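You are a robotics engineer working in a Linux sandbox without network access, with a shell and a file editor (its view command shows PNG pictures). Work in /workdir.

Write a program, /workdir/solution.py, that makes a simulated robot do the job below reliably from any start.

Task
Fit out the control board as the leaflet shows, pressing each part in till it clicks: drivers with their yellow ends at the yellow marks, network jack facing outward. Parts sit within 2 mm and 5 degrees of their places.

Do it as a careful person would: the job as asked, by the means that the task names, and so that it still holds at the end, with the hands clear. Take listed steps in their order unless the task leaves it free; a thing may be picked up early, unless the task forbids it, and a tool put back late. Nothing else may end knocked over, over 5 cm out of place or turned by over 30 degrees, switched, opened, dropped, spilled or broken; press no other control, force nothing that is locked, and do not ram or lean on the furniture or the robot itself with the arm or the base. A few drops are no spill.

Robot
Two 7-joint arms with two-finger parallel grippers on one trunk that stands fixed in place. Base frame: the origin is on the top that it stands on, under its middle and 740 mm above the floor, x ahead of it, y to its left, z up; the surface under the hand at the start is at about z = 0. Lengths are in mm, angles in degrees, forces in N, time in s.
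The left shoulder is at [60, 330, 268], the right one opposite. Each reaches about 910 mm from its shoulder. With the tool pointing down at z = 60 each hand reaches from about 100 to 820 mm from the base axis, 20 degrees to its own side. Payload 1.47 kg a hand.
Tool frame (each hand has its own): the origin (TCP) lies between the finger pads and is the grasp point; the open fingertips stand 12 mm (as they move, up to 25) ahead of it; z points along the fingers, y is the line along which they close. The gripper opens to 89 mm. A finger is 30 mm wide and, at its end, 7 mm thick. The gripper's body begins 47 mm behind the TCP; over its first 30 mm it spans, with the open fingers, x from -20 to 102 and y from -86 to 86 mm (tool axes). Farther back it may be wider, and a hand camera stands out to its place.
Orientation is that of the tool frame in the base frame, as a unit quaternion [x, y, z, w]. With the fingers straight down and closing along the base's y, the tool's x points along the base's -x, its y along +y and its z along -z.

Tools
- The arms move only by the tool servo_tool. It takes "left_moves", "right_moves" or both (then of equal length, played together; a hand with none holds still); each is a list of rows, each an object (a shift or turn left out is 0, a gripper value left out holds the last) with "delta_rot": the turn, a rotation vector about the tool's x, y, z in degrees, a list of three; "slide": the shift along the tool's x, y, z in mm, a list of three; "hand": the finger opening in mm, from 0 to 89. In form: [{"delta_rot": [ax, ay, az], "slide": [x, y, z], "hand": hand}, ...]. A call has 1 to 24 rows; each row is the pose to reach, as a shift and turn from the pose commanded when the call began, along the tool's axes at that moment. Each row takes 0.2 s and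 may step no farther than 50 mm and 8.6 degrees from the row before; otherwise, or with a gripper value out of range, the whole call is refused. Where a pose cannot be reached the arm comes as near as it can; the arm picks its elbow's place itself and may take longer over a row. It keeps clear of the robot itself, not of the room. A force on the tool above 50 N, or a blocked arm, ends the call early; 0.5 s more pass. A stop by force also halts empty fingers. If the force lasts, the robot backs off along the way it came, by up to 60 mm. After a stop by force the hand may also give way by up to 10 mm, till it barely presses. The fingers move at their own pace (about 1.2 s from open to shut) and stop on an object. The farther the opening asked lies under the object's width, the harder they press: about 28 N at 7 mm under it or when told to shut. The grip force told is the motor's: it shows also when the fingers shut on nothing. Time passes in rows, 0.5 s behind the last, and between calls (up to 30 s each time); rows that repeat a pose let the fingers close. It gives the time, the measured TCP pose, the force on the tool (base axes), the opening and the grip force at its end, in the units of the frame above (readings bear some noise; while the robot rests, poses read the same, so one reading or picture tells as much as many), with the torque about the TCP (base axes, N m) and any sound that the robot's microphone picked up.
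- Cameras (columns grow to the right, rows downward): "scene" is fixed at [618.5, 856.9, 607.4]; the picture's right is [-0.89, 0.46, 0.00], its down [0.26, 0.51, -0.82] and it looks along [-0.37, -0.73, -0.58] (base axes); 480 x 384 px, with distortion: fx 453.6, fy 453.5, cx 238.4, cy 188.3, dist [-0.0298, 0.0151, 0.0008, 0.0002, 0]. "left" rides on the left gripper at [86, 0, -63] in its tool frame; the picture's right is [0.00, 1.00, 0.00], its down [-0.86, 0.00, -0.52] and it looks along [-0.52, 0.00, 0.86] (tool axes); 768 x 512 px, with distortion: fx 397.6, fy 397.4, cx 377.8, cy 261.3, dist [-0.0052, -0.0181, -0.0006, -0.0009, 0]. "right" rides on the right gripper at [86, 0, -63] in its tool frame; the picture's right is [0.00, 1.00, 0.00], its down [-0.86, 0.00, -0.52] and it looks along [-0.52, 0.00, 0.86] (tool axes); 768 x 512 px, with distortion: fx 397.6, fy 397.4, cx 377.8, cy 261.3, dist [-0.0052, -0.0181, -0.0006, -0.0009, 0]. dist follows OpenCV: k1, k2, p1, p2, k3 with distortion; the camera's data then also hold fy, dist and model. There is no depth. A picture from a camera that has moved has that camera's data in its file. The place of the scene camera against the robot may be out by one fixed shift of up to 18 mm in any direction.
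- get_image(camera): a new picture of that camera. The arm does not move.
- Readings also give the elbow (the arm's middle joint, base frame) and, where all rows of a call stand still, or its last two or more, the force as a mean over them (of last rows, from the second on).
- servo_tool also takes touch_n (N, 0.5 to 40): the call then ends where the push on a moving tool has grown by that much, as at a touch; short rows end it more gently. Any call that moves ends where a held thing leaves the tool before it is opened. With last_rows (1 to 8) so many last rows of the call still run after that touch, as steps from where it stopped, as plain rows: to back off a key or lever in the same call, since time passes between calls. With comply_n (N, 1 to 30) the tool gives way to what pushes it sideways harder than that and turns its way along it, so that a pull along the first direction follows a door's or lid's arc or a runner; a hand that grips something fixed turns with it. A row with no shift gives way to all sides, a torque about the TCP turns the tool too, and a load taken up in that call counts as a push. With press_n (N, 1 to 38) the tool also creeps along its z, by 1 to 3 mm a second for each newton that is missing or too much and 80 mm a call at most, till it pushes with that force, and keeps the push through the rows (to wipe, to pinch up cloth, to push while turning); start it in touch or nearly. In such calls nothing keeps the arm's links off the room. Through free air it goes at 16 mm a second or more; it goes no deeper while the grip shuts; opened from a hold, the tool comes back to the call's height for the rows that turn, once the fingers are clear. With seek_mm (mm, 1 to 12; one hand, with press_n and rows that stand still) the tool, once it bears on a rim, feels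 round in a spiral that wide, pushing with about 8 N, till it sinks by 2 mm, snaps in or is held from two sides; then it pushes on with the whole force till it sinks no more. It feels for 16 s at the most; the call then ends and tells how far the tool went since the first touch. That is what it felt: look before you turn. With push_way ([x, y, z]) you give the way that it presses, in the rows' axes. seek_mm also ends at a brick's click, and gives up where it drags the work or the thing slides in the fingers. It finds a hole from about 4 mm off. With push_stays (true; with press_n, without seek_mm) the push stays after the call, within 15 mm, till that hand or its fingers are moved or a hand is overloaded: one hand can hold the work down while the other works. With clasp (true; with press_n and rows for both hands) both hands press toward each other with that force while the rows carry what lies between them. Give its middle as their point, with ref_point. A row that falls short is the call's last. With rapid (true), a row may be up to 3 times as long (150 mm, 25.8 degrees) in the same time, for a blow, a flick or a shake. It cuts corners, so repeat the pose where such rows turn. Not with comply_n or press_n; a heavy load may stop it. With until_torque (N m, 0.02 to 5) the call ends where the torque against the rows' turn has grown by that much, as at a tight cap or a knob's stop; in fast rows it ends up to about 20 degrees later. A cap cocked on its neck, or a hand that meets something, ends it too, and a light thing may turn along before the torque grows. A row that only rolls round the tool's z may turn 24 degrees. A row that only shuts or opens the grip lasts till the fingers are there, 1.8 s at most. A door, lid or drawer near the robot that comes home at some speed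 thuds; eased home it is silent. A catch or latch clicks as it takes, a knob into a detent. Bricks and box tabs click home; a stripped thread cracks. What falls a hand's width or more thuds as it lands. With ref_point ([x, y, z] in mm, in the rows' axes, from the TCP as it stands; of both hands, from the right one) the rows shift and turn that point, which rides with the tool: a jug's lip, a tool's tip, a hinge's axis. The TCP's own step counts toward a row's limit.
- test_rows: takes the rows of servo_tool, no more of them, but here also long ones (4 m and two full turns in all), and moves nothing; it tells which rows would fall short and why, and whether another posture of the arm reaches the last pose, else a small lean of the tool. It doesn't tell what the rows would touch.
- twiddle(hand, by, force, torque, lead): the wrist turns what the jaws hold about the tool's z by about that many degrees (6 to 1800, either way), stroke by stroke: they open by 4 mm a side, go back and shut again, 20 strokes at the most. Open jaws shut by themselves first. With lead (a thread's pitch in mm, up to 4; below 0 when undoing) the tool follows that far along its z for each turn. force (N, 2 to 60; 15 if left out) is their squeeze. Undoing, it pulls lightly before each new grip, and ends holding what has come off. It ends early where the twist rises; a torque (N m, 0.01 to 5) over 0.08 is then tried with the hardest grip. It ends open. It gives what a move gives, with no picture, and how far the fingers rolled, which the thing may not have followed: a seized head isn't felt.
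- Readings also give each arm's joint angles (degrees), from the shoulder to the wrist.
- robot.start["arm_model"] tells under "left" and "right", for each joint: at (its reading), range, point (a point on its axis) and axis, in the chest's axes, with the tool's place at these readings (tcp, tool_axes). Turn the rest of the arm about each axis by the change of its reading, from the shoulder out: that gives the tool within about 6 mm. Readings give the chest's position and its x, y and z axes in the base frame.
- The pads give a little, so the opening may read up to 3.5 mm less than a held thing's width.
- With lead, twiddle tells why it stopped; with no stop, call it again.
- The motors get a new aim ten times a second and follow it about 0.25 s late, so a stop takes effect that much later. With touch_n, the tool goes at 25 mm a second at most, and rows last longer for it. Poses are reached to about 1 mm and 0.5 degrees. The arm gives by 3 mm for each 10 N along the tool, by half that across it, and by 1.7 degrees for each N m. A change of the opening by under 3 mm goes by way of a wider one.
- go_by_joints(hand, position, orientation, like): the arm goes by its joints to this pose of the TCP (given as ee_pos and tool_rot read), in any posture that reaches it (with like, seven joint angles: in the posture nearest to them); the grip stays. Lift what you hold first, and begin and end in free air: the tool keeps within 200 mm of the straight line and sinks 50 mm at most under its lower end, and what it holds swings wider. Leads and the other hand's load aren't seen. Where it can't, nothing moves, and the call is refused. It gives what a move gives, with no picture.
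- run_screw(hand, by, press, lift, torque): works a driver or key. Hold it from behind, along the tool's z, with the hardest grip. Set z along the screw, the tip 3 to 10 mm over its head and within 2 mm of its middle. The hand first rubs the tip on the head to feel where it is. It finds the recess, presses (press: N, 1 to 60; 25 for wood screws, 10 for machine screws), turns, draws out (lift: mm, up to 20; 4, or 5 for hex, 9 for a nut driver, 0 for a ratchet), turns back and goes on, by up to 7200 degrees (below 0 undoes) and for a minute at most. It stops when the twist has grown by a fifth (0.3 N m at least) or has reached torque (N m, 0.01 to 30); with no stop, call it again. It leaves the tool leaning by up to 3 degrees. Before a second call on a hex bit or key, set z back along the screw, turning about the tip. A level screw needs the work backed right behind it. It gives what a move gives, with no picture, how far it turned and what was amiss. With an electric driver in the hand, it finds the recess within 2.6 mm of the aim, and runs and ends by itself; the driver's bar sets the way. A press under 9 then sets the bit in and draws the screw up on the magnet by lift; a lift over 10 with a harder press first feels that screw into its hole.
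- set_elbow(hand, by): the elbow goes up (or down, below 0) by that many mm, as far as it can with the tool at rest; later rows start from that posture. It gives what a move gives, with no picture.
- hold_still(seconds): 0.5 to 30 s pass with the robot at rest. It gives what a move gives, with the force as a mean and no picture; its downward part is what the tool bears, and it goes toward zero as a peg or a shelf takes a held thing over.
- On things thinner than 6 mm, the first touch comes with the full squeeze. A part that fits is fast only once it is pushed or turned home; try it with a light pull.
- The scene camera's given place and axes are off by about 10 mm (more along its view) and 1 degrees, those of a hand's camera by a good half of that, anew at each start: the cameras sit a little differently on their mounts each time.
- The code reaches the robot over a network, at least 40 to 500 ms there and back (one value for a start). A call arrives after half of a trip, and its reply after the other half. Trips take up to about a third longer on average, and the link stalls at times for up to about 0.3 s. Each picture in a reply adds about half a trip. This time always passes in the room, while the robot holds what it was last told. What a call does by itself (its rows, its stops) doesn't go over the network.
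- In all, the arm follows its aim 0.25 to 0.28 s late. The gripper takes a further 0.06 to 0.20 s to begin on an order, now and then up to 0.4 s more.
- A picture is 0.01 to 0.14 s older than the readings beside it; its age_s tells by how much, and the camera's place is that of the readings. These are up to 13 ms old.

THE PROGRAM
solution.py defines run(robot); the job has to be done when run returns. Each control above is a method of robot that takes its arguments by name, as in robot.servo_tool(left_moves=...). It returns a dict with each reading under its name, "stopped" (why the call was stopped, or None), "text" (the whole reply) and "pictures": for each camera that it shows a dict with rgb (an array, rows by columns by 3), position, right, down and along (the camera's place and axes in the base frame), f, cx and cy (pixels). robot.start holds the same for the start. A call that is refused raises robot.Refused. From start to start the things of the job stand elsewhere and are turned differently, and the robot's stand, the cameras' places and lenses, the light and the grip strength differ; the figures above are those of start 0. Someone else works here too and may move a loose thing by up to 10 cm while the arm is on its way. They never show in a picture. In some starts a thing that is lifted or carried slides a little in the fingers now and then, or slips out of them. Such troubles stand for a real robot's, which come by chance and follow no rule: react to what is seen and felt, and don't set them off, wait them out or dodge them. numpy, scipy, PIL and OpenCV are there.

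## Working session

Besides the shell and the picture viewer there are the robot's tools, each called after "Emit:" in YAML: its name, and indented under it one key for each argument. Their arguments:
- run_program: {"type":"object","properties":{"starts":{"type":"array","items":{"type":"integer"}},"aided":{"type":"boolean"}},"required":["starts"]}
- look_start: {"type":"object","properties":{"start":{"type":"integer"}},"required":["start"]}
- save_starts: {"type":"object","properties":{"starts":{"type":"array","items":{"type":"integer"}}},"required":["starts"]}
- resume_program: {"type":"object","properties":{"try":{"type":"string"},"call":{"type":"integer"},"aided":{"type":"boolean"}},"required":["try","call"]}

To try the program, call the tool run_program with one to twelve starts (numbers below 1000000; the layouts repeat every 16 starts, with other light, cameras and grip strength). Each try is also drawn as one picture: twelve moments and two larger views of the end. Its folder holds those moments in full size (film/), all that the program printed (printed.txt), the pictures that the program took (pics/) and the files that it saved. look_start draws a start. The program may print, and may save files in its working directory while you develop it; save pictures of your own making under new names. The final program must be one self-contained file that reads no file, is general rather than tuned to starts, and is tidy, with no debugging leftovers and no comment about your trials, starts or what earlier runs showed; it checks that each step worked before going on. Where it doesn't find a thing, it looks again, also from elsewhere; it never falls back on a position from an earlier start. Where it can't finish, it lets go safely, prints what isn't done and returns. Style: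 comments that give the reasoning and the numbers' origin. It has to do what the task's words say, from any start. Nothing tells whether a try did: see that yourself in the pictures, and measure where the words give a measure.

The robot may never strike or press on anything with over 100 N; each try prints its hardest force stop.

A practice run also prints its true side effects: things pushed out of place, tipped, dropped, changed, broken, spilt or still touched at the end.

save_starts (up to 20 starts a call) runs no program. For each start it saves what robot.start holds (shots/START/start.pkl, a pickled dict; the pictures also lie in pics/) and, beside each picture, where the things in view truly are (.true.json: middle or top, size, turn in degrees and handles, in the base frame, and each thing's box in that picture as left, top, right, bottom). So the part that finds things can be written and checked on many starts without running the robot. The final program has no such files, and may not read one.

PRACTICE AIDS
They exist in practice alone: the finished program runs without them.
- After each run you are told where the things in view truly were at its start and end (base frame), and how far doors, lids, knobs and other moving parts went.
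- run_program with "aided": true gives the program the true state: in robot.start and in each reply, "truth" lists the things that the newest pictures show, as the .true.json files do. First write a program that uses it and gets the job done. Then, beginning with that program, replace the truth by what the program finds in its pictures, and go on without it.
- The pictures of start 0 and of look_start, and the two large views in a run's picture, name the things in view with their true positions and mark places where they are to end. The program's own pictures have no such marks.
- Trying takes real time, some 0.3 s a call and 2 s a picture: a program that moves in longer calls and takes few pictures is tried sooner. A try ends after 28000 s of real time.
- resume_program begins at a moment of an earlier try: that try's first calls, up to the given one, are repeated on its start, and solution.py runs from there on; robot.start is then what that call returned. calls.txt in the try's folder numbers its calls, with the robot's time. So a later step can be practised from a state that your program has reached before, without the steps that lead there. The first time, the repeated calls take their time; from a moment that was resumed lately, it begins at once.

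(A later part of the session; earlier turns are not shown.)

Emit:
run_program:
  starts: [48,49,50,51,52,53,54,55,56,57,58,59]

```text
start 48: the program ran to its end; ended at 520 s after 311 calls; force stops 0; side effects: none; picture: runs/027_start48/film.png
truly, at the start (base frame, mm): blue motor driver middle [485.0, 362.0, 11.0], turned -51.0 degrees; blue motor driver middle [264.0, 372.0, 11.0], turned -111.0 degrees; blue motor driver middle [612.0, 310.0, 11.0], turned -2.0 degrees; red motor driver middle [453.0, 208.0, 11.0], turned 85.0 degrees; network module middle [405.0, 165.0, 12.0], turned 40.0 degrees; red fuse middle [218.0, 269.0, 2.0], turned -104.0 degrees; blue fuse middle [274.0, 286.0, 2.0], turned 57.0 degrees; fuse cover middle [466.0, 129.0, 13.0], turned 66.0 degrees; terminal block middle [72.0, 107.0, 11.0], turned -111.0 degrees; terminal block middle [323.0, 33.0, 11.0], turned 110.0 degrees; control board leaflet middle [564.0, 23.0, 133.0], turned -134.0 degrees; fuse rack middle [194.0, 88.0, 7.0], turned -135.0 degrees
truly, at the end (base frame, mm): blue motor driver middle [368.0, 200.0, 29.0], turned -135.0 degrees; blue motor driver middle [411.0, 243.0, 29.0], turned -135.0 degrees; blue motor driver middle [390.0, 221.0, 29.0], turned -135.0 degrees; red motor driver middle [347.0, 179.0, 29.0], turned -135.0 degrees; network module middle [341.0, 243.0, 29.0], turned -135.0 degrees; red fuse middle [382.0, 287.0, 28.0], turned -135.0 degrees; blue fuse middle [368.0, 273.0, 28.0], turned -135.0 degrees; fuse cover middle [375.0, 280.0, 29.0], turned -135.0 degrees; terminal block middle [284.0, 198.0, 28.0], turned -135.0 degrees; terminal block middle [305.0, 219.0, 28.0], turned -135.0 degrees

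start 49: the program ran to its end; ended at 520 s after 340 calls; force stops 0; side effects: none; picture: runs/027_start49/film.png
truly, at the start (base frame, mm): blue motor driver middle [452.0, 512.0, 11.0], turned 69.0 degrees; blue motor driver middle [414.0, 321.0, 11.0], turned 98.0 degrees; blue motor driver middle [578.0, 197.0, 11.0], turned -42.0 degrees; red motor driver middle [506.0, 330.0, 11.0], turned -149.0 degrees; network module middle [454.0, 113.0, 12.0], turned 101.0 degrees; red fuse middle [402.0, 60.0, 2.0], turned 98.0 degrees; blue fuse middle [407.0, 151.0, 2.0], turned -60.0 degrees; fuse cover middle [293.0, -48.0, 13.0], turned -28.0 degrees; terminal block middle [221.0, 350.0, 11.0], turned -6.0 degrees; terminal block middle [528.0, 217.0, 11.0], turned -162.0 degrees; control board leaflet middle [572.0, 1.0, 133.0], turned -135.0 degrees; fuse rack middle [194.0, 88.0, 7.0], turned -135.0 degrees
truly, at the end (base frame, mm): blue motor driver middle [411.0, 243.0, 29.0], turned -135.0 degrees; blue motor driver middle [368.0, 200.0, 29.0], turned -135.0 degrees; blue motor driver middle [390.0, 221.0, 29.0], turned -135.0 degrees; red motor driver middle [347.0, 179.0, 29.0], turned -135.0 degrees; network module middle [341.0, 243.0, 29.0], turned -135.0 degrees; red fuse middle [382.0, 287.0, 28.0], turned -135.0 degrees; blue fuse middle [368.0, 273.0, 28.0], turned 45.0 degrees; fuse cover middle [375.0, 280.0, 29.0], turned 46.0 degrees; terminal block middle [284.0, 198.0, 28.0], turned -135.0 degrees; terminal block middle [305.0, 219.0, 28.0], turned -135.0 degrees

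start 50: the program ran to its end; ended at 334 s after 209 calls; force stops 0; side effects: none; picture: runs/027_start50/film.png
truly, at the start (base frame, mm): blue motor driver middle [279.0, 417.0, 11.0], turned 14.0 degrees; blue motor driver middle [269.0, 306.0, 11.0], turned 53.0 degrees; blue motor driver middle [558.0, 325.0, 11.0], turned -3.0 degrees; red motor driver middle [571.0, 269.0, 11.0], turned -169.0 degrees; network module middle [502.0, 390.0, 12.0], turned -35.0 degrees; red fuse middle [559.0, 206.0, 2.0], turned 173.0 degrees; blue fuse middle [423.0, 48.0, 2.0], turned -30.0 degrees; fuse cover middle [154.0, 239.0, 13.0], turned -47.0 degrees; terminal block middle [465.0, 151.0, 11.0], turned -20.0 degrees; terminal block middle [321.0, -4.0, 11.0], turned -155.0 degrees; control board leaflet middle [572.0, 1.0, 133.0], turned -135.0 degrees; fuse rack middle [194.0, 88.0, 7.0], turned -135.0 degrees
truly, at the end (base frame, mm): blue motor driver middle [390.0, 221.0, 29.0], turned -135.0 degrees; blue motor driver middle [310.0, 283.0, 11.0], turned -61.0 degrees; blue motor driver middle [411.0, 243.0, 29.0], turned -135.0 degrees; network module middle [502.0, 390.0, 12.0], turned -35.0 degrees; blue fuse middle [423.0, 48.0, 2.0], turned -30.0 degrees; fuse cover middle [154.0, 239.0, 13.0], turned -47.0 degrees; terminal block middle [465.0, 151.0, 11.0], turned -20.0 degrees; terminal block middle [321.0, -4.0, 11.0], turned -155.0 degrees; fuse rack middle [194.0, 88.0, 7.0], turned -135.0 degrees; control board leaflet middle [572.0, 1.0, 133.0], turned -135.0 degrees
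Not fitted: blue driver, red driver, network module, blue fuse, red fuse, fuse cover, terminal block, terminal block (the right arm finds no clear way)

start 51: the program ran to its end; ended at 512 s after 304 calls; force stops 0; side effects: none; picture: runs/027_start51/film.png
truly, at the start (base frame, mm): blue motor driver middle [454.0, 416.0, 11.0], turned -4.0 degrees; blue motor driver middle [502.0, 340.0, 11.0], turned 78.0 degrees; blue motor driver middle [485.0, 290.0, 11.0], turned -162.0 degrees; red motor driver middle [561.0, 287.0, 11.0], turned -13.0 degrees; network module middle [366.0, 547.0, 12.0], turned 71.0 degrees; blue fuse middle [390.0, 11.0, 2.0], turned -12.0 degrees; fuse cover middle [434.0, 92.0, 13.0], turned -67.0 degrees; terminal block middle [238.0, 268.0, 11.0], turned -99.0 degrees; terminal block middle [385.0, 117.0, 11.0], turned -35.0 degrees; control board leaflet middle [561.0, -27.0, 133.0], turned -135.0 degrees; fuse rack middle [194.0, 88.0, 7.0], turned -135.0 degrees
truly, at the end (base frame, mm): blue motor driver middle [368.0, 200.0, 29.0], turned -135.0 degrees; blue motor driver middle [390.0, 221.0, 29.0], turned -135.0 degrees; blue motor driver middle [411.0, 243.0, 29.0], turned -135.0 degrees; red motor driver middle [347.0, 179.0, 29.0], turned -135.0 degrees; network module middle [341.0, 243.0, 29.0], turned -135.0 degrees; red fuse middle [382.0, 287.0, 29.0], turned 45.0 degrees; blue fuse middle [368.0, 273.0, 28.0], turned 45.0 degrees; fuse cover middle [375.0, 280.0, 29.0], turned -135.0 degrees; terminal block middle [284.0, 198.0, 28.0], turned -135.0 degrees; terminal block middle [305.0, 219.0, 28.0], turned -135.0 degrees; control board leaflet middle [561.0, -27.0, 133.0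], turned -135.0 degrees

start 52: the program ran to its end; ended at 660 s after 397 calls; force stops 0; side effects: none; picture: runs/027_start52/film.png
truly, at the start (base frame, mm): blue motor driver middle [572.0, 487.0, 11.0], turned 150.0 degrees; blue motor driver middle [327.0, 434.0, 11.0], turned 174.0 degrees; blue motor driver middle [584.0, 366.0, 11.0], turned 38.0 degrees; red motor driver middle [293.0, 371.0, 11.0], turned -127.0 degrees; network module middle [392.0, 147.0, 12.0], turned 16.0 degrees; blue fuse middle [90.0, 60.0, 2.0], turned -64.0 degrees; fuse cover middle [510.0, 259.0, 13.0], turned 81.0 degrees; terminal block middle [278.0, 128.0, 8.0], turned 46.0 degrees; terminal block middle [359.0, 90.0, 11.0], turned 104.0 degrees; control board leaflet middle [554.0, -2.0, 133.0], turned -134.0 degrees; fuse rack middle [240.0, 76.0, 7.0], turned -128.0 degrees
truly, at the end (base frame, mm): blue motor driver middle [368.0, 200.0, 29.0], turned -135.0 degrees; blue motor driver middle [390.0, 221.0, 29.0], turned -135.0 degrees; blue motor driver middle [411.0, 243.0, 29.0], turned -135.0 degrees; red motor driver middle [347.0, 179.0, 29.0], turned -135.0 degrees; network module middle [341.0, 243.0, 30.0], turned -135.0 degrees; red fuse middle [382.0, 287.0, 29.0], turned 45.0 degrees; blue fuse middle [368.0, 273.0, 28.0], turned -135.0 degrees; fuse cover middle [375.0, 280.0, 29.0], turned -135.0 degrees; terminal block middle [284.0, 198.0, 28.0], turned -135.0 degrees; terminal block middle [305.0, 219.0, 28.0], turned -135.0 degrees; control board leaflet middle [554.0, -2.0, 133.0], turned -134.0 degrees

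start 53: the program ran to its end; ended at 645 s after 405 calls; force stops 0; side effects: none; picture: runs/027_start53/film.png
truly, at the start (base frame, mm): blue motor driver middle [384.0, 237.0, 11.0], turned -131.0 degrees; blue motor driver middle [275.0, 293.0, 11.0], turned -78.0 degrees; blue motor driver middle [509.0, 241.0, 11.0], turned 113.0 degrees; red motor driver middle [470.0, 176.0, 11.0], turned 158.0 degrees; network module middle [381.0, 97.0, 12.0], turned 16.0 degrees; red fuse middle [277.0, 209.0, 18.0], turned -68.0 degrees; blue fuse middle [218.0, 141.0, 18.0], turned -117.0 degrees; fuse cover middle [351.0, 5.0, 13.0], turned -55.0 degrees; terminal block middle [276.0, 0.0, 11.0], turned 154.0 degrees; terminal block middle [337.0, 105.0, 7.0], turned -51.0 degrees; control board leaflet middle [506.0, -64.0, 133.0], turned -135.0 degrees; fuse rack middle [124.0, 18.0, 7.0], turned -135.0 degrees
truly, at the end (base frame, mm): blue motor driver middle [319.0, 151.0, 29.0], turned -135.0 degrees; blue motor driver middle [298.0, 129.0, 29.0], turned -135.0 degrees; blue motor driver middle [340.0, 172.0, 29.0], turned -135.0 degrees; red motor driver middle [276.0, 108.0, 29.0], turned -135.0 degrees; network module middle [270.0, 173.0, 29.0], turned -135.0 degrees; red fuse middle [311.0, 216.0, 28.0], turned -135.0 degrees; blue fuse middle [297.0, 202.0, 29.0], turned -135.0 degrees; fuse cover middle [304.0, 209.0, 29.0], turned 45.0 degrees; terminal block middle [214.0, 127.0, 28.0], turned -135.0 degrees; terminal block middle [235.0, 148.0, 28.0], turned -135.0 degrees; control board leaflet middle [506.0, -64.0, 133.0], turned -135.0 degrees

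start 54: the program ran to its end; ended at 839 s after 443 calls; force stops 0; side effects: none; picture: runs/027_start54/film.png
truly, at the start (base frame, mm): blue motor driver middle [522.0, 299.0, 11.0], turned 112.0 degrees; blue motor driver middle [521.0, 153.0, 11.0], turned -120.0 degrees; blue motor driver middle [554.0, 221.0, 11.0], turned 51.0 degrees; red motor driver middle [474.0, 204.0, 11.0], turned -90.0 degrees; network module middle [297.0, 73.0, 12.0], turned 51.0 degrees; red fuse middle [331.0, 320.0, 2.0], turned 163.0 degrees; blue fuse middle [363.0, 298.0, 18.0], turned -47.0 degrees; fuse cover middle [396.0, 104.0, 13.0], turned -118.0 degrees; terminal block middle [259.0, 322.0, 11.0], turned -16.0 degrees; terminal block middle [246.0, 270.0, 11.0], turned 84.0 degrees; control board leaflet middle [583.0, -2.0, 133.0], turned -136.0 degrees
truly, at the end (base frame, mm): blue motor driver middle [411.0, 243.0, 29.0], turned -135.0 degrees; blue motor driver middle [368.0, 200.0, 29.0], turned -135.0 degrees; blue motor driver middle [390.0, 221.0, 29.0], turned -135.0 degrees; red motor driver middle [347.0, 179.0, 29.0], turned -135.0 degrees; network module middle [341.0, 243.0, 29.0], turned -135.0 degrees; red fuse middle [382.0, 287.0, 28.0], turned -135.0 degrees; blue fuse middle [368.0, 272.0, 29.0], turned 45.0 degrees; fuse cover middle [375.0, 280.0, 29.0], turned -135.0 degrees; terminal block middle [284.0, 198.0, 28.0], turned -135.0 degrees; terminal block middle [305.0, 219.0, 28.0], turned -135.0 degrees

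start 55: the program ran to its end; ended at 483 s after 282 calls; force stops 0; side effects: none; picture: runs/027_start55/film.png
truly, at the start (base frame, mm): blue motor driver middle [420.0, 440.0, 11.0], turned 69.0 degrees; blue motor driver middle [304.0, 319.0, 11.0], turned -146.0 degrees; blue motor driver middle [482.0, 314.0, 11.0], turned -100.0 degrees; red motor driver middle [452.0, 275.0, 11.0], turned -129.0 degrees; network module middle [245.0, 405.0, 12.0], turned 13.0 degrees; red fuse middle [287.0, 147.0, 18.0], turned -17.0 degrees; blue fuse middle [370.0, 181.0, 18.0], turned -114.0 degrees; fuse cover middle [188.0, -103.0, 13.0], turned 129.0 degrees; terminal block middle [241.0, 1.0, 11.0], turned -5.0 degrees; terminal block middle [122.0, 166.0, 11.0], turned -135.0 degrees; control board leaflet middle [520.0, -37.0, 133.0], turned -138.0 degrees; fuse rack middle [124.0, 18.0, 7.0], turned -135.0 degrees
truly, at the end (base frame, mm): blue motor driver middle [340.0, 172.0, 29.0], turned -135.0 degrees; blue motor driver middle [319.0, 151.0, 29.0], turned -135.0 degrees; blue motor driver middle [298.0, 129.0, 29.0], turned -135.0 degrees; red motor driver middle [276.0, 108.0, 29.0], turned -135.0 degrees; network module middle [270.0, 172.0, 30.0], turned -135.0 degrees; red fuse middle [312.0, 216.0, 28.0], turned 45.0 degrees; blue fuse middle [297.0, 202.0, 29.0], turned -135.0 degrees; fuse cover middle [304.0, 209.0, 29.0], turned 45.0 degrees; terminal block middle [235.0, 148.0, 28.0], turned -135.0 degrees; terminal block middle [214.0, 127.0, 28.0], turned -135.0 degrees; control board leaflet middle [520.0, -37.0, 133.0], turned -138.0 degrees

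start 56: the program ran to its end; ended at 520 s after 354 calls; force stops 0; side effects: none; picture: runs/027_start56/film.png
truly, at the start (base frame, mm): blue motor driver middle [453.0, 488.0, 11.0], turned -58.0 degrees; blue motor driver middle [354.0, 363.0, 11.0], turned -99.0 degrees; blue motor driver middle [683.0, 360.0, 11.0], turned -7.0 degrees; red motor driver middle [579.0, 259.0, 11.0], turned 51.0 degrees; network module middle [479.0, 239.0, 12.0], turned -66.0 degrees; red fuse middle [472.0, 340.0, 2.0], turned -120.0 degrees; blue fuse middle [257.0, 17.0, 2.0], turned -27.0 degrees; fuse cover middle [209.0, 190.0, 13.0], turned -59.0 degrees; terminal block middle [321.0, 315.0, 11.0], turned 177.0 degrees; terminal block middle [338.0, 14.0, 11.0], turned -31.0 degrees; control board leaflet middle [565.0, 4.0, 133.0], turned -134.0 degrees; fuse rack middle [194.0, 88.0, 7.0], turned -135.0 degrees
truly, at the end (base frame, mm): blue motor driver middle [411.0, 243.0, 29.0], turned -135.0 degrees; blue motor driver middle [390.0, 221.0, 29.0], turned -135.0 degrees; blue motor driver middle [368.0, 200.0, 29.0], turned -135.0 degrees; red motor driver middle [347.0, 179.0, 29.0], turned -135.0 degrees; network module middle [341.0, 243.0, 30.0], turned -135.0 degrees; red fuse middle [382.0, 287.0, 28.0], turned -135.0 degrees; blue fuse middle [368.0, 273.0, 28.0], turned -135.0 degrees; fuse cover middle [375.0, 280.0, 29.0], turned 45.0 degrees; terminal block middle [305.0, 219.0, 28.0], turned -135.0 degrees; terminal block middle [284.0, 198.0, 28.0], turned -135.0 degrees

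start 57: the program ran to its end; ended at 365 s after 165 calls; force stops 0; side effects: none; picture: runs/027_start57/film.png
truly, at the start (base frame, mm): blue motor driver middle [442.0, 426.0, 11.0], turned -10.0 degrees; blue motor driver middle [514.0, 322.0, 11.0], turned -42.0 degrees; blue motor driver middle [341.0, 401.0, 11.0], turned -39.0 degrees; red motor driver middle [422.0, 377.0, 11.0], turned 86.0 degrees; network module middle [385.0, 436.0, 12.0], turned -63.0 degrees; red fuse middle [451.0, 129.0, 2.0], turned 9.0 degrees; blue fuse middle [415.0, 210.0, 18.0], turned -172.0 degrees; fuse cover middle [398.0, 96.0, 13.0], turned 48.0 degrees; terminal block middle [76.0, -2.0, 11.0], turned -30.0 degrees; terminal block middle [203.0, 269.0, 11.0], turned -21.0 degrees; control board leaflet middle [585.0, 21.0, 133.0], turned -136.0 degrees; fuse rack middle [194.0, 88.0, 7.0], turned -135.0 degrees
truly, at the end (base frame, mm): blue motor driver middle [390.0, 221.0, 29.0], turned -135.0 degrees; blue motor driver middle [368.0, 200.0, 29.0], turned -135.0 degrees; blue motor driver middle [411.0, 243.0, 29.0], turned -135.0 degrees; red fuse middle [451.0, 129.0, 2.0], turned 9.0 degrees; blue fuse middle [437.0, 203.0, 2.0], turned -157.0 degrees; fuse cover middle [398.0, 96.0, 13.0], turned 48.0 degrees; terminal block middle [76.0, -2.0, 11.0], turned -30.0 degrees; terminal block middle [203.0, 269.0, 11.0], turned -21.0 degrees
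Not fitted: blue fuse, red fuse, fuse cover, terminal block, terminal block (the blue fuse cannot be taken hold of)

start 58: the program ran to its end; ended at 690 s after 359 calls; force stops 0; side effects: none; picture: runs/027_start58/film.png
truly, at the start (base frame, mm): blue motor driver middle [660.0, 323.0, 11.0], turned -11.0 degrees; blue motor driver middle [515.0, 193.0, 11.0], turned -87.0 degrees; blue motor driver middle [638.0, 237.0, 11.0], turned 128.0 degrees; red motor driver middle [529.0, 351.0, 11.0], turned 139.0 degrees; network module middle [527.0, 252.0, 12.0], turned -127.0 degrees; red fuse middle [234.0, 159.0, 9.0], turned -105.0 degrees; blue fuse middle [331.0, 108.0, 8.0], turned 118.0 degrees; fuse cover middle [293.0, 323.0, 13.0], turned 172.0 degrees; terminal block middle [133.0, 237.0, 11.0], turned 43.0 degrees; terminal block middle [422.0, 66.0, 11.0], turned 134.0 degrees; control board leaflet middle [516.0, -42.0, 133.0], turned -139.0 degrees; fuse rack middle [194.0, 88.0, 7.0], turned -135.0 degrees
truly, at the end (base frame, mm): blue motor driver middle [411.0, 243.0, 29.0], turned -135.0 degrees; blue motor driver middle [368.0, 200.0, 29.0], turned -135.0 degrees; blue motor driver middle [390.0, 221.0, 29.0], turned -135.0 degrees; red motor driver middle [347.0, 179.0, 29.0], turned -135.0 degrees; network module middle [341.0, 243.0, 29.0], turned -135.0 degrees; red fuse middle [382.0, 287.0, 28.0], turned 45.0 degrees; blue fuse middle [368.0, 272.0, 29.0], turned -136.0 degrees; fuse cover middle [375.0, 280.0, 29.0], turned -136.0 degrees; terminal block middle [305.0, 219.0, 28.0], turned -135.0 degrees; terminal block middle [284.0, 198.0, 28.0], turned -135.0 degrees; control board leaflet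 middle [516.0, -42.0, 133.0], turned -139.0 degrees

start 59: the program ran to its end; ended at 581 s after 384 calls; force stops 0; side effects: none; picture: runs/027_start59/film.png
truly, at the start (base frame, mm): blue motor driver middle [402.0, 186.0, 11.0], turned 3.0 degrees; blue motor driver middle [315.0, 334.0, 11.0], turned 19.0 degrees; blue motor driver middle [419.0, 269.0, 11.0], turned 132.0 degrees; red motor driver middle [334.0, 85.0, 11.0], turned -89.0 degrees; network module middle [373.0, 123.0, 12.0], turned -55.0 degrees; red fuse middle [15.0, 159.0, 2.0], turned -179.0 degrees; blue fuse middle [168.0, -113.0, 2.0], turned 107.0 degrees; fuse cover middle [244.0, -79.0, 13.0], turned -82.0 degrees; terminal block middle [212.0, -38.0, 11.0], turned -134.0 degrees; terminal block middle [176.0, 207.0, 11.0], turned 106.0 degrees; control board leaflet middle [510.0, 31.0, 133.0], turned -134.0 degrees; fuse rack middle [124.0, 18.0, 7.0], turned -135.0 degrees
truly, at the end (base frame, mm): blue motor driver middle [319.0, 151.0, 29.0], turned -135.0 degrees; blue motor driver middle [340.0, 172.0, 29.0], turned -135.0 degrees; blue motor driver middle [298.0, 129.0, 29.0], turned -135.0 degrees; red motor driver middle [276.0, 108.0, 29.0], turned -135.0 degrees; network module middle [270.0, 172.0, 29.0], turned -135.0 degrees; red fuse middle [311.0, 217.0, 28.0], turned 45.0 degrees; blue fuse middle [297.0, 202.0, 28.0], turned 45.0 degrees; fuse cover middle [304.0, 209.0, 29.0], turned 45.0 degrees; terminal block middle [235.0, 148.0, 28.0], turned -135.0 degrees; terminal block middle [214.0, 127.0, 28.0], turned -135.0 degrees; control board leaflet middle [510.0, 31.0, 133.0], turned -134.0 degrees
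```

```bash
cd /workdir; cp -r src src_027; cat lg.py; cut -c1-260 runs/027_start50/log.txt | tail -70
```

```text
# python lg.py run [from] [to] [pattern]
import sys,re,glob
d=glob.glob('runs/'+sys.argv[1].replace('_','_start'))[0];a=int(sys.argv[2]) if len(sys.argv)>2 else 0;b=int(sys.argv[3]) if len(sys.argv)>3 else 99999;pat=sys.argv[4] if len(sys.argv)>4 else ''
for l in open(d+'/log.txt'):
    m=re.match(r'\s*[\d.]+ #(\d+)',l)
    if m and not a<=int(m[1])<=b:continue
    if '   each' in l or not re.search(pat,l):continue
    l=re.sub(r'stopped in row \d+ \(\w+ hand\): ','',l);l=re.sub(r"; the commanded pose[^\"'\n\]]*",'',l);l=l.replace('the force on the tool changed by as much as was asked','touch').replace('it sank and bears again, or is held from two sides','sank').replace('array','')
    l=re.sub(r'\["(left|right) joints allow.*','',l);l=re.sub(r'(\d\.\d\d)\d+',r'\1',l);l=re.sub(r' +',' ',l).replace('[ ','[').replace(' ]',']').replace(',','')
    if l.strip().endswith('>> servo_tool ["touch"]'):continue
    print(l.strip()[:260])
 266.9 #153    >> servo_tool ['right hand out of reach, approached as far as the arm can: row 1 (row 1: the arm would meet the other arm; short by 11.0 mm and 0.0 degrees)']
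 266.9 #153 TROUBLE the right arm finds no clear way
 266.9 #153 ===== blue driver (3, 24, 2.4)
 268.2 #154    >> servo_tool ['left hand out of reach, approached as far as the arm can: row 1 (row 1: the arm would meet the other arm; short by 22.0 mm and 0.0 degrees)']
 270.5 #156    >> servo_tool ['right hand out of reach, approached as far as the arm can: row 1 (row 1: the arm would meet the other arm; short by 22.0 mm and 0.0 degrees)']
 270.5 #156 TROUBLE the right arm finds no clear way
 270.5 #156 ===== blue driver (3, 24, 2.4)
 271.8 #157    >> servo_tool ['left hand out of reach, approached as far as the arm can: row 1 (row 1: the arm would meet the other arm; short by 28.0 mm and 0.0 degrees)']
 274.2 #159    >> servo_tool ['right hand out of reach, approached as far as the arm can: row 1 (row 1: the arm would meet the other arm; short by 23.0 mm and 0.0 degrees)']
 274.2 #159 TROUBLE the right arm finds no clear way
 274.2 #159 ===== blue driver (3, 24, 2.4)
 275.5 #160    >> servo_tool ['left hand out of reach, approached as far as the arm can: row 1 (row 1: the arm would meet the other arm; short by 27.0 mm and 0.0 degrees)']
 277.8 #162    >> servo_tool ['right hand out of reach, approached as far as the arm can: row 1 (row 1: the arm would meet the other arm; short by 22.0 mm and 0.0 degrees)']
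 277.8 #162 TROUBLE the right arm finds no clear way
 277.8 #162 ===== blue driver (3, 24, 2.4)
 279.1 #163    >> servo_tool ['left hand out of reach, approached as far as the arm can: row 1 (row 1: the arm would meet the other arm; short by 27.0 mm and 0.0 degrees)']
 281.5 #165    >> servo_tool ['right hand out of reach, approached as far as the arm can: row 1 (row 1: the arm would meet the other arm; short by 23.0 mm and 0.0 degrees)']
 281.5 #165 TROUBLE the right arm finds no clear way
 281.5 #165 ===== blue driver (3, 24, 2.4)
 282.8 #166    >> servo_tool ['left hand out of reach, approached as far as the arm can: row 1 (row 1: the arm would meet the other arm; short by 28.0 mm and 0.0 degrees)']
 285.2 #168    >> servo_tool ['right hand out of reach, approached as far as the arm can: row 1 (row 1: the arm would meet the other arm; short by 22.0 mm and 0.0 degrees)']
 285.2 #168 TROUBLE the right arm finds no clear way
 285.2 #168 ===== blue driver (3, 24, 2.4)
 286.5 #169    >> servo_tool ['left hand out of reach, approached as far as the arm can: row 1 (row 1: the arm would meet the other arm; short by 28.0 mm and 0.0 degrees)']
 288.9 #171    >> servo_tool ['right hand out of reach, approached as far as the arm can: row 1 (row 1: the arm would meet the other arm; short by 23.0 mm and 0.0 degrees)']
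 288.9 #171 TROUBLE the right arm finds no clear way
 288.9 #171 ===== blue driver (3, 24, 2.4)
 290.2 #172    >> servo_tool ['left hand out of reach, approached as far as the arm can: row 1 (row 1: the arm would meet the other arm; short by 28.0 mm and 0.0 degrees)']
 292.5 #174    >> servo_tool ['right hand out of reach, approached as far as the arm can: row 1 (row 1: the arm would meet the other arm; short by 23.0 mm and 0.0 degrees)']
 292.5 #174 TROUBLE the right arm finds no clear way
 292.5 #174 ===== blue driver (3, 24, 2.4)
 293.9 #175    >> servo_tool ['left hand out of reach, approached as far as the arm can: row 1 (row 1: the arm would meet the other arm; short by 28.0 mm and 0.0 degrees)']
 296.2 #177    >> servo_tool ['right hand out of reach, approached as far as the arm can: row 1 (row 1: the arm would meet the other arm; short by 22.0 mm and 0.0 degrees)']
 296.2 #177 TROUBLE the right arm finds no clear way
 296.2 #177 ===== blue driver (3, 24, 2.4)
 297.5 #178    >> servo_tool ['left hand out of reach, approached as far as the arm can: row 1 (row 1: the arm would meet the other arm; short by 28.0 mm and 0.0 degrees)']
 299.8 #180    >> servo_tool ['right hand out of reach, approached as far as the arm can: row 1 (row 1: the arm would meet the other arm; short by 23.0 mm and 0.0 degrees)']
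 299.8 #180 TROUBLE the right arm finds no clear way
 299.8 #180 ===== blue driver (3, 24, 2.4)
 301.1 #181    >> servo_tool ['left hand out of reach, approached as far as the arm can: row 1 (row 1: the arm would meet the other arm; short by 27.0 mm and 0.0 degrees)']
 303.5 #183    >> servo_tool ['right hand out of reach, approached as far as the arm can: row 1 (row 1: the arm would meet the other arm; short by 23.0 mm and 0.0 degrees)']
 303.5 #183 TROUBLE the right arm finds no clear way
 303.5 #183 ===== blue driver (3, 24, 2.4)
 304.8 #184    >> servo_tool ['left hand out of reach, approached as far as the arm can: row 1 (row 1: the arm would meet the other arm; short by 28.0 mm and 0.0 degrees)']
 307.1 #186    >> servo_tool ['right hand out of reach, approached as far as the arm can: row 1 (row 1: the arm would meet the other arm; short by 23.0 mm and 0.0 degrees)']
 307.1 #186 TROUBLE the right arm finds no clear way
 308.4 #187    >> servo_tool ['left hand out of reach, approached as far as the arm can: row 1 (row 1: the arm would meet the other arm; short by 27.0 mm and 0.0 degrees)']
 310.8 #189    >> servo_tool ['right hand out of reach, approached as far as the arm can: row 1 (row 1: the arm would meet the other arm; short by 22.0 mm and 0.0 degrees)']
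 310.8 #189 TROUBLE the right arm finds no clear way
 312.1 #190    >> servo_tool ['left hand out of reach, approached as far as the arm can: row 1 (row 1: the arm would meet the other arm; short by 28.0 mm and 0.0 degrees)']
 314.4 #192    >> servo_tool ['right hand out of reach, approached as far as the arm can: row 1 (row 1: the arm would meet the other arm; short by 23.0 mm and 0.0 degrees)']
 314.4 #192 TROUBLE the right arm finds no clear way
 315.7 #193    >> servo_tool ['left hand out of reach, approached as far as the arm can: row 1 (row 1: the arm would meet the other arm; short by 28.0 mm and 0.0 degrees)']
 318.1 #195    >> servo_tool ['right hand out of reach, approached as far as the arm can: row 1 (row 1: the arm would meet the other arm; short by 23.0 mm and 0.0 degrees)']
 318.1 #195 TROUBLE the right arm finds no clear way
 319.5 #196    >> servo_tool ['left hand out of reach, approached as far as the arm can: row 1 (row 1: the arm would meet the other arm; short by 27.0 mm and 0.0 degrees)']
 321.8 #198    >> servo_tool ['right hand out of reach, approached as far as the arm can: row 1 (row 1: the arm would meet the other arm; short by 22.0 mm and 0.0 degrees)']
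 321.8 #198 TROUBLE the right arm finds no clear way
 323.1 #199    >> servo_tool ['left hand out of reach, approached as far as the arm can: row 1 (row 1: the arm would meet the other arm; short by 28.0 mm and 0.0 degrees)']
 325.5 #201    >> servo_tool ['right hand out of reach, approached as far as the arm can: row 1 (row 1: the arm would meet the other arm; short by 22.0 mm and 0.0 degrees)']
 325.5 #201 TROUBLE the right arm finds no clear way
 326.8 #202    >> servo_tool ['left hand out of reach, approached as far as the arm can: row 1 (row 1: the arm would meet the other arm; short by 27.0 mm and 0.0 degrees)']
 329.1 #204    >> servo_tool ['right hand out of reach, approached as far as the arm can: row 1 (row 1: the arm would meet the other arm; short by 23.0 mm and 0.0 degrees)']
 329.1 #204 TROUBLE the right arm finds no clear way
 330.4 #205    >> servo_tool ['right hand out of reach, approached as far as the arm can: row 1 (row 1: the arm would meet the other arm; short by 22.0 mm and 0.0 degrees)']
 331.8 #206    >> servo_tool ['heard: thud']
 332.6 #207    >> servo_tool ['right hand out of reach, approached as far as the arm can: row 1 (row 1: the arm would meet the other arm; short by 23.0 mm and 0.0 degrees)']
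 333.4 #208    >> servo_tool ['right hand out of reach, approached as far as the arm can: row 1 (row 1: the arm would meet the other arm; short by 26.0 mm and 0.0 degrees)']
 334.2 #209    >> servo_tool ['right hand out of reach, approached as far as the arm can: row 1 (row 1: the arm would meet the other arm; short by 26.0 mm and 0.0 degrees)']
 334.2 #209 END cpu 58 mem 234
```

```bash
cd /workdir; cut -c1-260 runs/027_start57/log.txt | grep -v -E "refit|confirm|entry|pressed" | tail -70
```

```text
  80.7 #38 identify [387.99 432.18   8.97] network module [385.  435.8  -0.1] [-63.2   0.   -0. ] score 1127 area 1030 support 0.57
  80.7 #38 plan blue driver (2.0, 'l c0.8 w14.0 a131 b10.3 lev0.0 sp5 tilt0 tcp[ 0.  -8.7 35.9] q[-13. -10.   0. 167.  -0.  24.  39.] ', 'l c1.3 w14.0 a131 b10.3 lev0.0 sp5 tilt0 tcp[ 0.  -8.7 35.9] q[ 13.  -2.   0. 153.  -0.  29. -32.] ')
  97.8 #44 closed left 14.0 14.0 [-0.52 -0.   -0.05] [-0.3 -0.3  0.9]
 114.1 #53    >> servo_tool ['the left tool went since the first touch: [0.0, 0.2, -0.8]', 'heard: snap', 'stopped in row 3 (left hand): it sank and bears again, or is held from two sides; the commanded pose is now the measured one']
 117.1 #56 ===== blue driver (-27, 24, 2.4)
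 123.7 #60 identify [439.41 429.02   8.96] blue driver [441.6 426.2  -0. ] [-9.7 -0.  -0. ] score 725 area 570 support 0.69
 123.7 #60 plan blue driver (3.6, 'l c1.2 w14.0 a131 b10.2 lev0.0 sp5 tilt0 tcp[ 0.  -8.7 35.9] q[ -13.    7.    0.  146.   -0.   27. -113.] ', 'l c2.4 w14.0 a131 b10.2 lev0.0 sp3 tilt0 tcp[ 0.  -8.7 35.9] q[ 18.  -4.   0. 156.  -0.  29. 153.] ')
 138.1 #65 closed left 14.0 14.0 [-0.11 -0.    0.17] [ 0.9  0.2 -0.2]
 167.7 #81    >> servo_tool ['the left tool went since the first touch: [0.2, -0.4, -2.0]', 'heard: snap', 'stopped in row 3 (left hand): it sank and bears again, or is held from two sides; the commanded pose is now the measured one']
 170.6 #84 ===== blue driver (3, 24, 2.4)
 179.2 #88 identify [517.01 322.33   8.97] blue driver [514.2 321.8   0. ] [-42.  -0.   0.] score 753 area 571 support 0.72
 179.2 #88 plan blue driver (3.2, 'l c0.8 w14.0 a131 b10.3 lev0.0 sp5 tilt0 tcp[ 0.  -8.7 35.9] q[   2.   16.    0.  133.   -0.   31. -130.] ', 'l c2.4 w14.0 a131 b10.3 lev0.0 sp3 tilt0 tcp[ 0.  -8.7 35.9] q[ 22.  -6.   0. 158.  -0.  28. 157.] ')
 195.7 #94 closed left 13.9 14.0 [ 0.36 -0.   -0.19] [-0.5 -0.6 -0.3]
 214.2 #102    >> servo_tool ['the left tool went since the first touch: [0.1, 0.2, -0.8]', 'heard: snap', 'stopped in row 3 (left hand): it sank and bears again, or is held from two sides; the commanded pose is now the measured one']
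 217.1 #105 ===== red driver (33, 24, 2.4)
 225.4 #109 identify [454.71 130.94   8.94] red fuse [441.4 127.    1.8] [-171.3  -88.1    0. ] score 673 area 580 support 0.87
 234.8 #113 identify [415.49 377.26   8.8 ] red driver [422.1 377.1  -0. ] [86.6  0.  -0. ] score 969 area 778 support 0.79
 234.8 #113 plan red driver (3.2, 'l c0.8 w14.0 a131 b10.2 lev0.0 sp5 tilt0 tcp[ 0.  -8.7 35.9] q[ -7.   5.   0. 149.  -0.  26. -11.] ', 'l c2.4 w14.0 a131 b10.2 lev0.0 sp3 tilt0 tcp[ 0.  -8.7 35.9] q[ 27.  -8.   0. 160.  -0.  28. 162.] ')
 247.0 #118 closed left 14.2 14.0 [ 0.18 -0.    0.19] [ 1.2 -0.5  0.7]
 263.1 #126    >> servo_tool ['the left tool went since the first touch: [-0.2, 0.1, -0.9]', 'heard: snap', 'stopped in row 3 (left hand): it sank and bears again, or is held from two sides; the commanded pose is now the measured one']
 266.0 #129 ===== network module (-8, -26, 2.4)
 266.0 #129 plan network module (2.0, 'l c0.8 w15.7 a200 b12.3 lev0.0 sp5 tilt0 tcp[ 0.   7.  36.1] q[-18.   1.   0. 154.  -0.  25.   9.] ', 'l c1.2 w15.7 a200 b12.3 lev0.0 sp5 tilt0 tcp[ 0.   7.  36.1] q[ 18. -11.   0. 163.  -0.  28. -27.] ')
 279.8 #134 closed left 15.9 15.7 [ 0.09 -0.    0.44] [-0.5 -0.3  0.6]
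 294.7 #142    >> servo_tool ['the left tool went since the first touch: [0.3, -0.4, -5.4]', 'heard: snap', 'stopped in row 3 (left hand): it sank and bears again, or is held from two sides; the commanded pose is now the measured one']
 297.8 #145 ===== blue fuse (-48, -28, 2.9)
 297.8 #145 plan blue fuse (6.0, 'l c2.2 w4.7 a58 b4.7 lev3.4 sp5 tilt1 tcp[ 0.  12.3 39.3] q[ 20.   4.   0. 147.   1.  30. 117.] [15. -7.  0.]', 'l c3.8 w4.7 a58 b4.7 lev3.4 sp5 tilt0 tcp[ 0.  12.3 39.3] q[  9. -12.   0. 162.  -0.  30. -35.] ')
 320.1 #157 closed left 5.2 4.7 [ 0.12  0.   -1.12] [-0.2 -0.1  0.6]
 322.8 #158    >> servo_tool ['stopped in row 9 (left hand): the held thing left the tool; the commanded pose is now the measured one']
 326.0 #160 TROUBLE the left hand did not arrive: stopped in row 9 (left hand): the held thing left the tool; the commanded pose is now the measured one
 326.0 #160 ===== blue fuse (-48, -28, 2.9)
 331.6 #164 identify [440.5  209.83   9.37] blue fuse [427.9 199.    1.8] [-155.9  -88.1    0. ] score 389 area 584 support 0.83
 331.6 #164 plan blue fuse None
 331.6 #164 TROUBLE the blue fuse cannot be taken hold of
 331.6 #164 ===== blue fuse (-48, -28, 2.9)
 331.6 #164 plan blue fuse None
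 331.6 #164 TROUBLE the blue fuse cannot be taken hold of
 331.6 #164 ===== blue fuse (-48, -28, 2.9)
 331.6 #164 plan blue fuse None
 331.6 #164 TROUBLE the blue fuse cannot be taken hold of
 331.6 #164 ===== blue fuse (-48, -28, 2.9)
 331.6 #164 plan blue fuse None
 331.6 #164 TROUBLE the blue fuse cannot be taken hold of
 331.6 #164 ===== blue fuse (-48, -28, 2.9)
 331.6 #164 plan blue fuse None
 331.6 #164 TROUBLE the blue fuse cannot be taken hold of
 331.6 #164 ===== blue fuse (-48, -28, 2.9)
 331.6 #164 plan blue fuse None
 331.6 #164 TROUBLE the blue fuse cannot be taken hold of
 331.6 #164 ===== blue fuse (-48, -28, 2.9)
 331.6 #164 plan blue fuse None
 331.6 #164 TROUBLE the blue fuse cannot be taken hold of
 331.6 #164 ===== blue fuse (-48, -28, 2.9)
 331.6 #164 plan blue fuse None
 331.6 #164 TROUBLE the blue fuse cannot be taken hold of
 331.6 #164 ===== blue fuse (-48, -28, 2.9)
 331.6 #164 plan blue fuse None
 331.6 #164 TROUBLE the blue fuse cannot be taken hold of
 331.6 #164 ===== blue fuse (-48, -28, 2.9)
 331.6 #164 plan blue fuse None
 331.6 #164 TROUBLE the blue fuse cannot be taken hold of
 331.6 #164 ===== blue fuse (-48, -28, 2.9)
 331.6 #164 plan blue fuse None
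 331.6 #164 TROUBLE the blue fuse cannot be taken hold of
 331.6 #164 ===== blue fuse (-48, -28, 2.9)
 331.6 #164 plan blue fuse None
 331.6 #164 TROUBLE the blue fuse cannot be taken hold of
 331.6 #164 ===== blue fuse (-48, -28, 2.9)
 331.6 #164 plan blue fuse None
 331.6 #164 TROUBLE the blue fuse cannot be taken hold of
 364.3 #165 END cpu 64 mem 244
```

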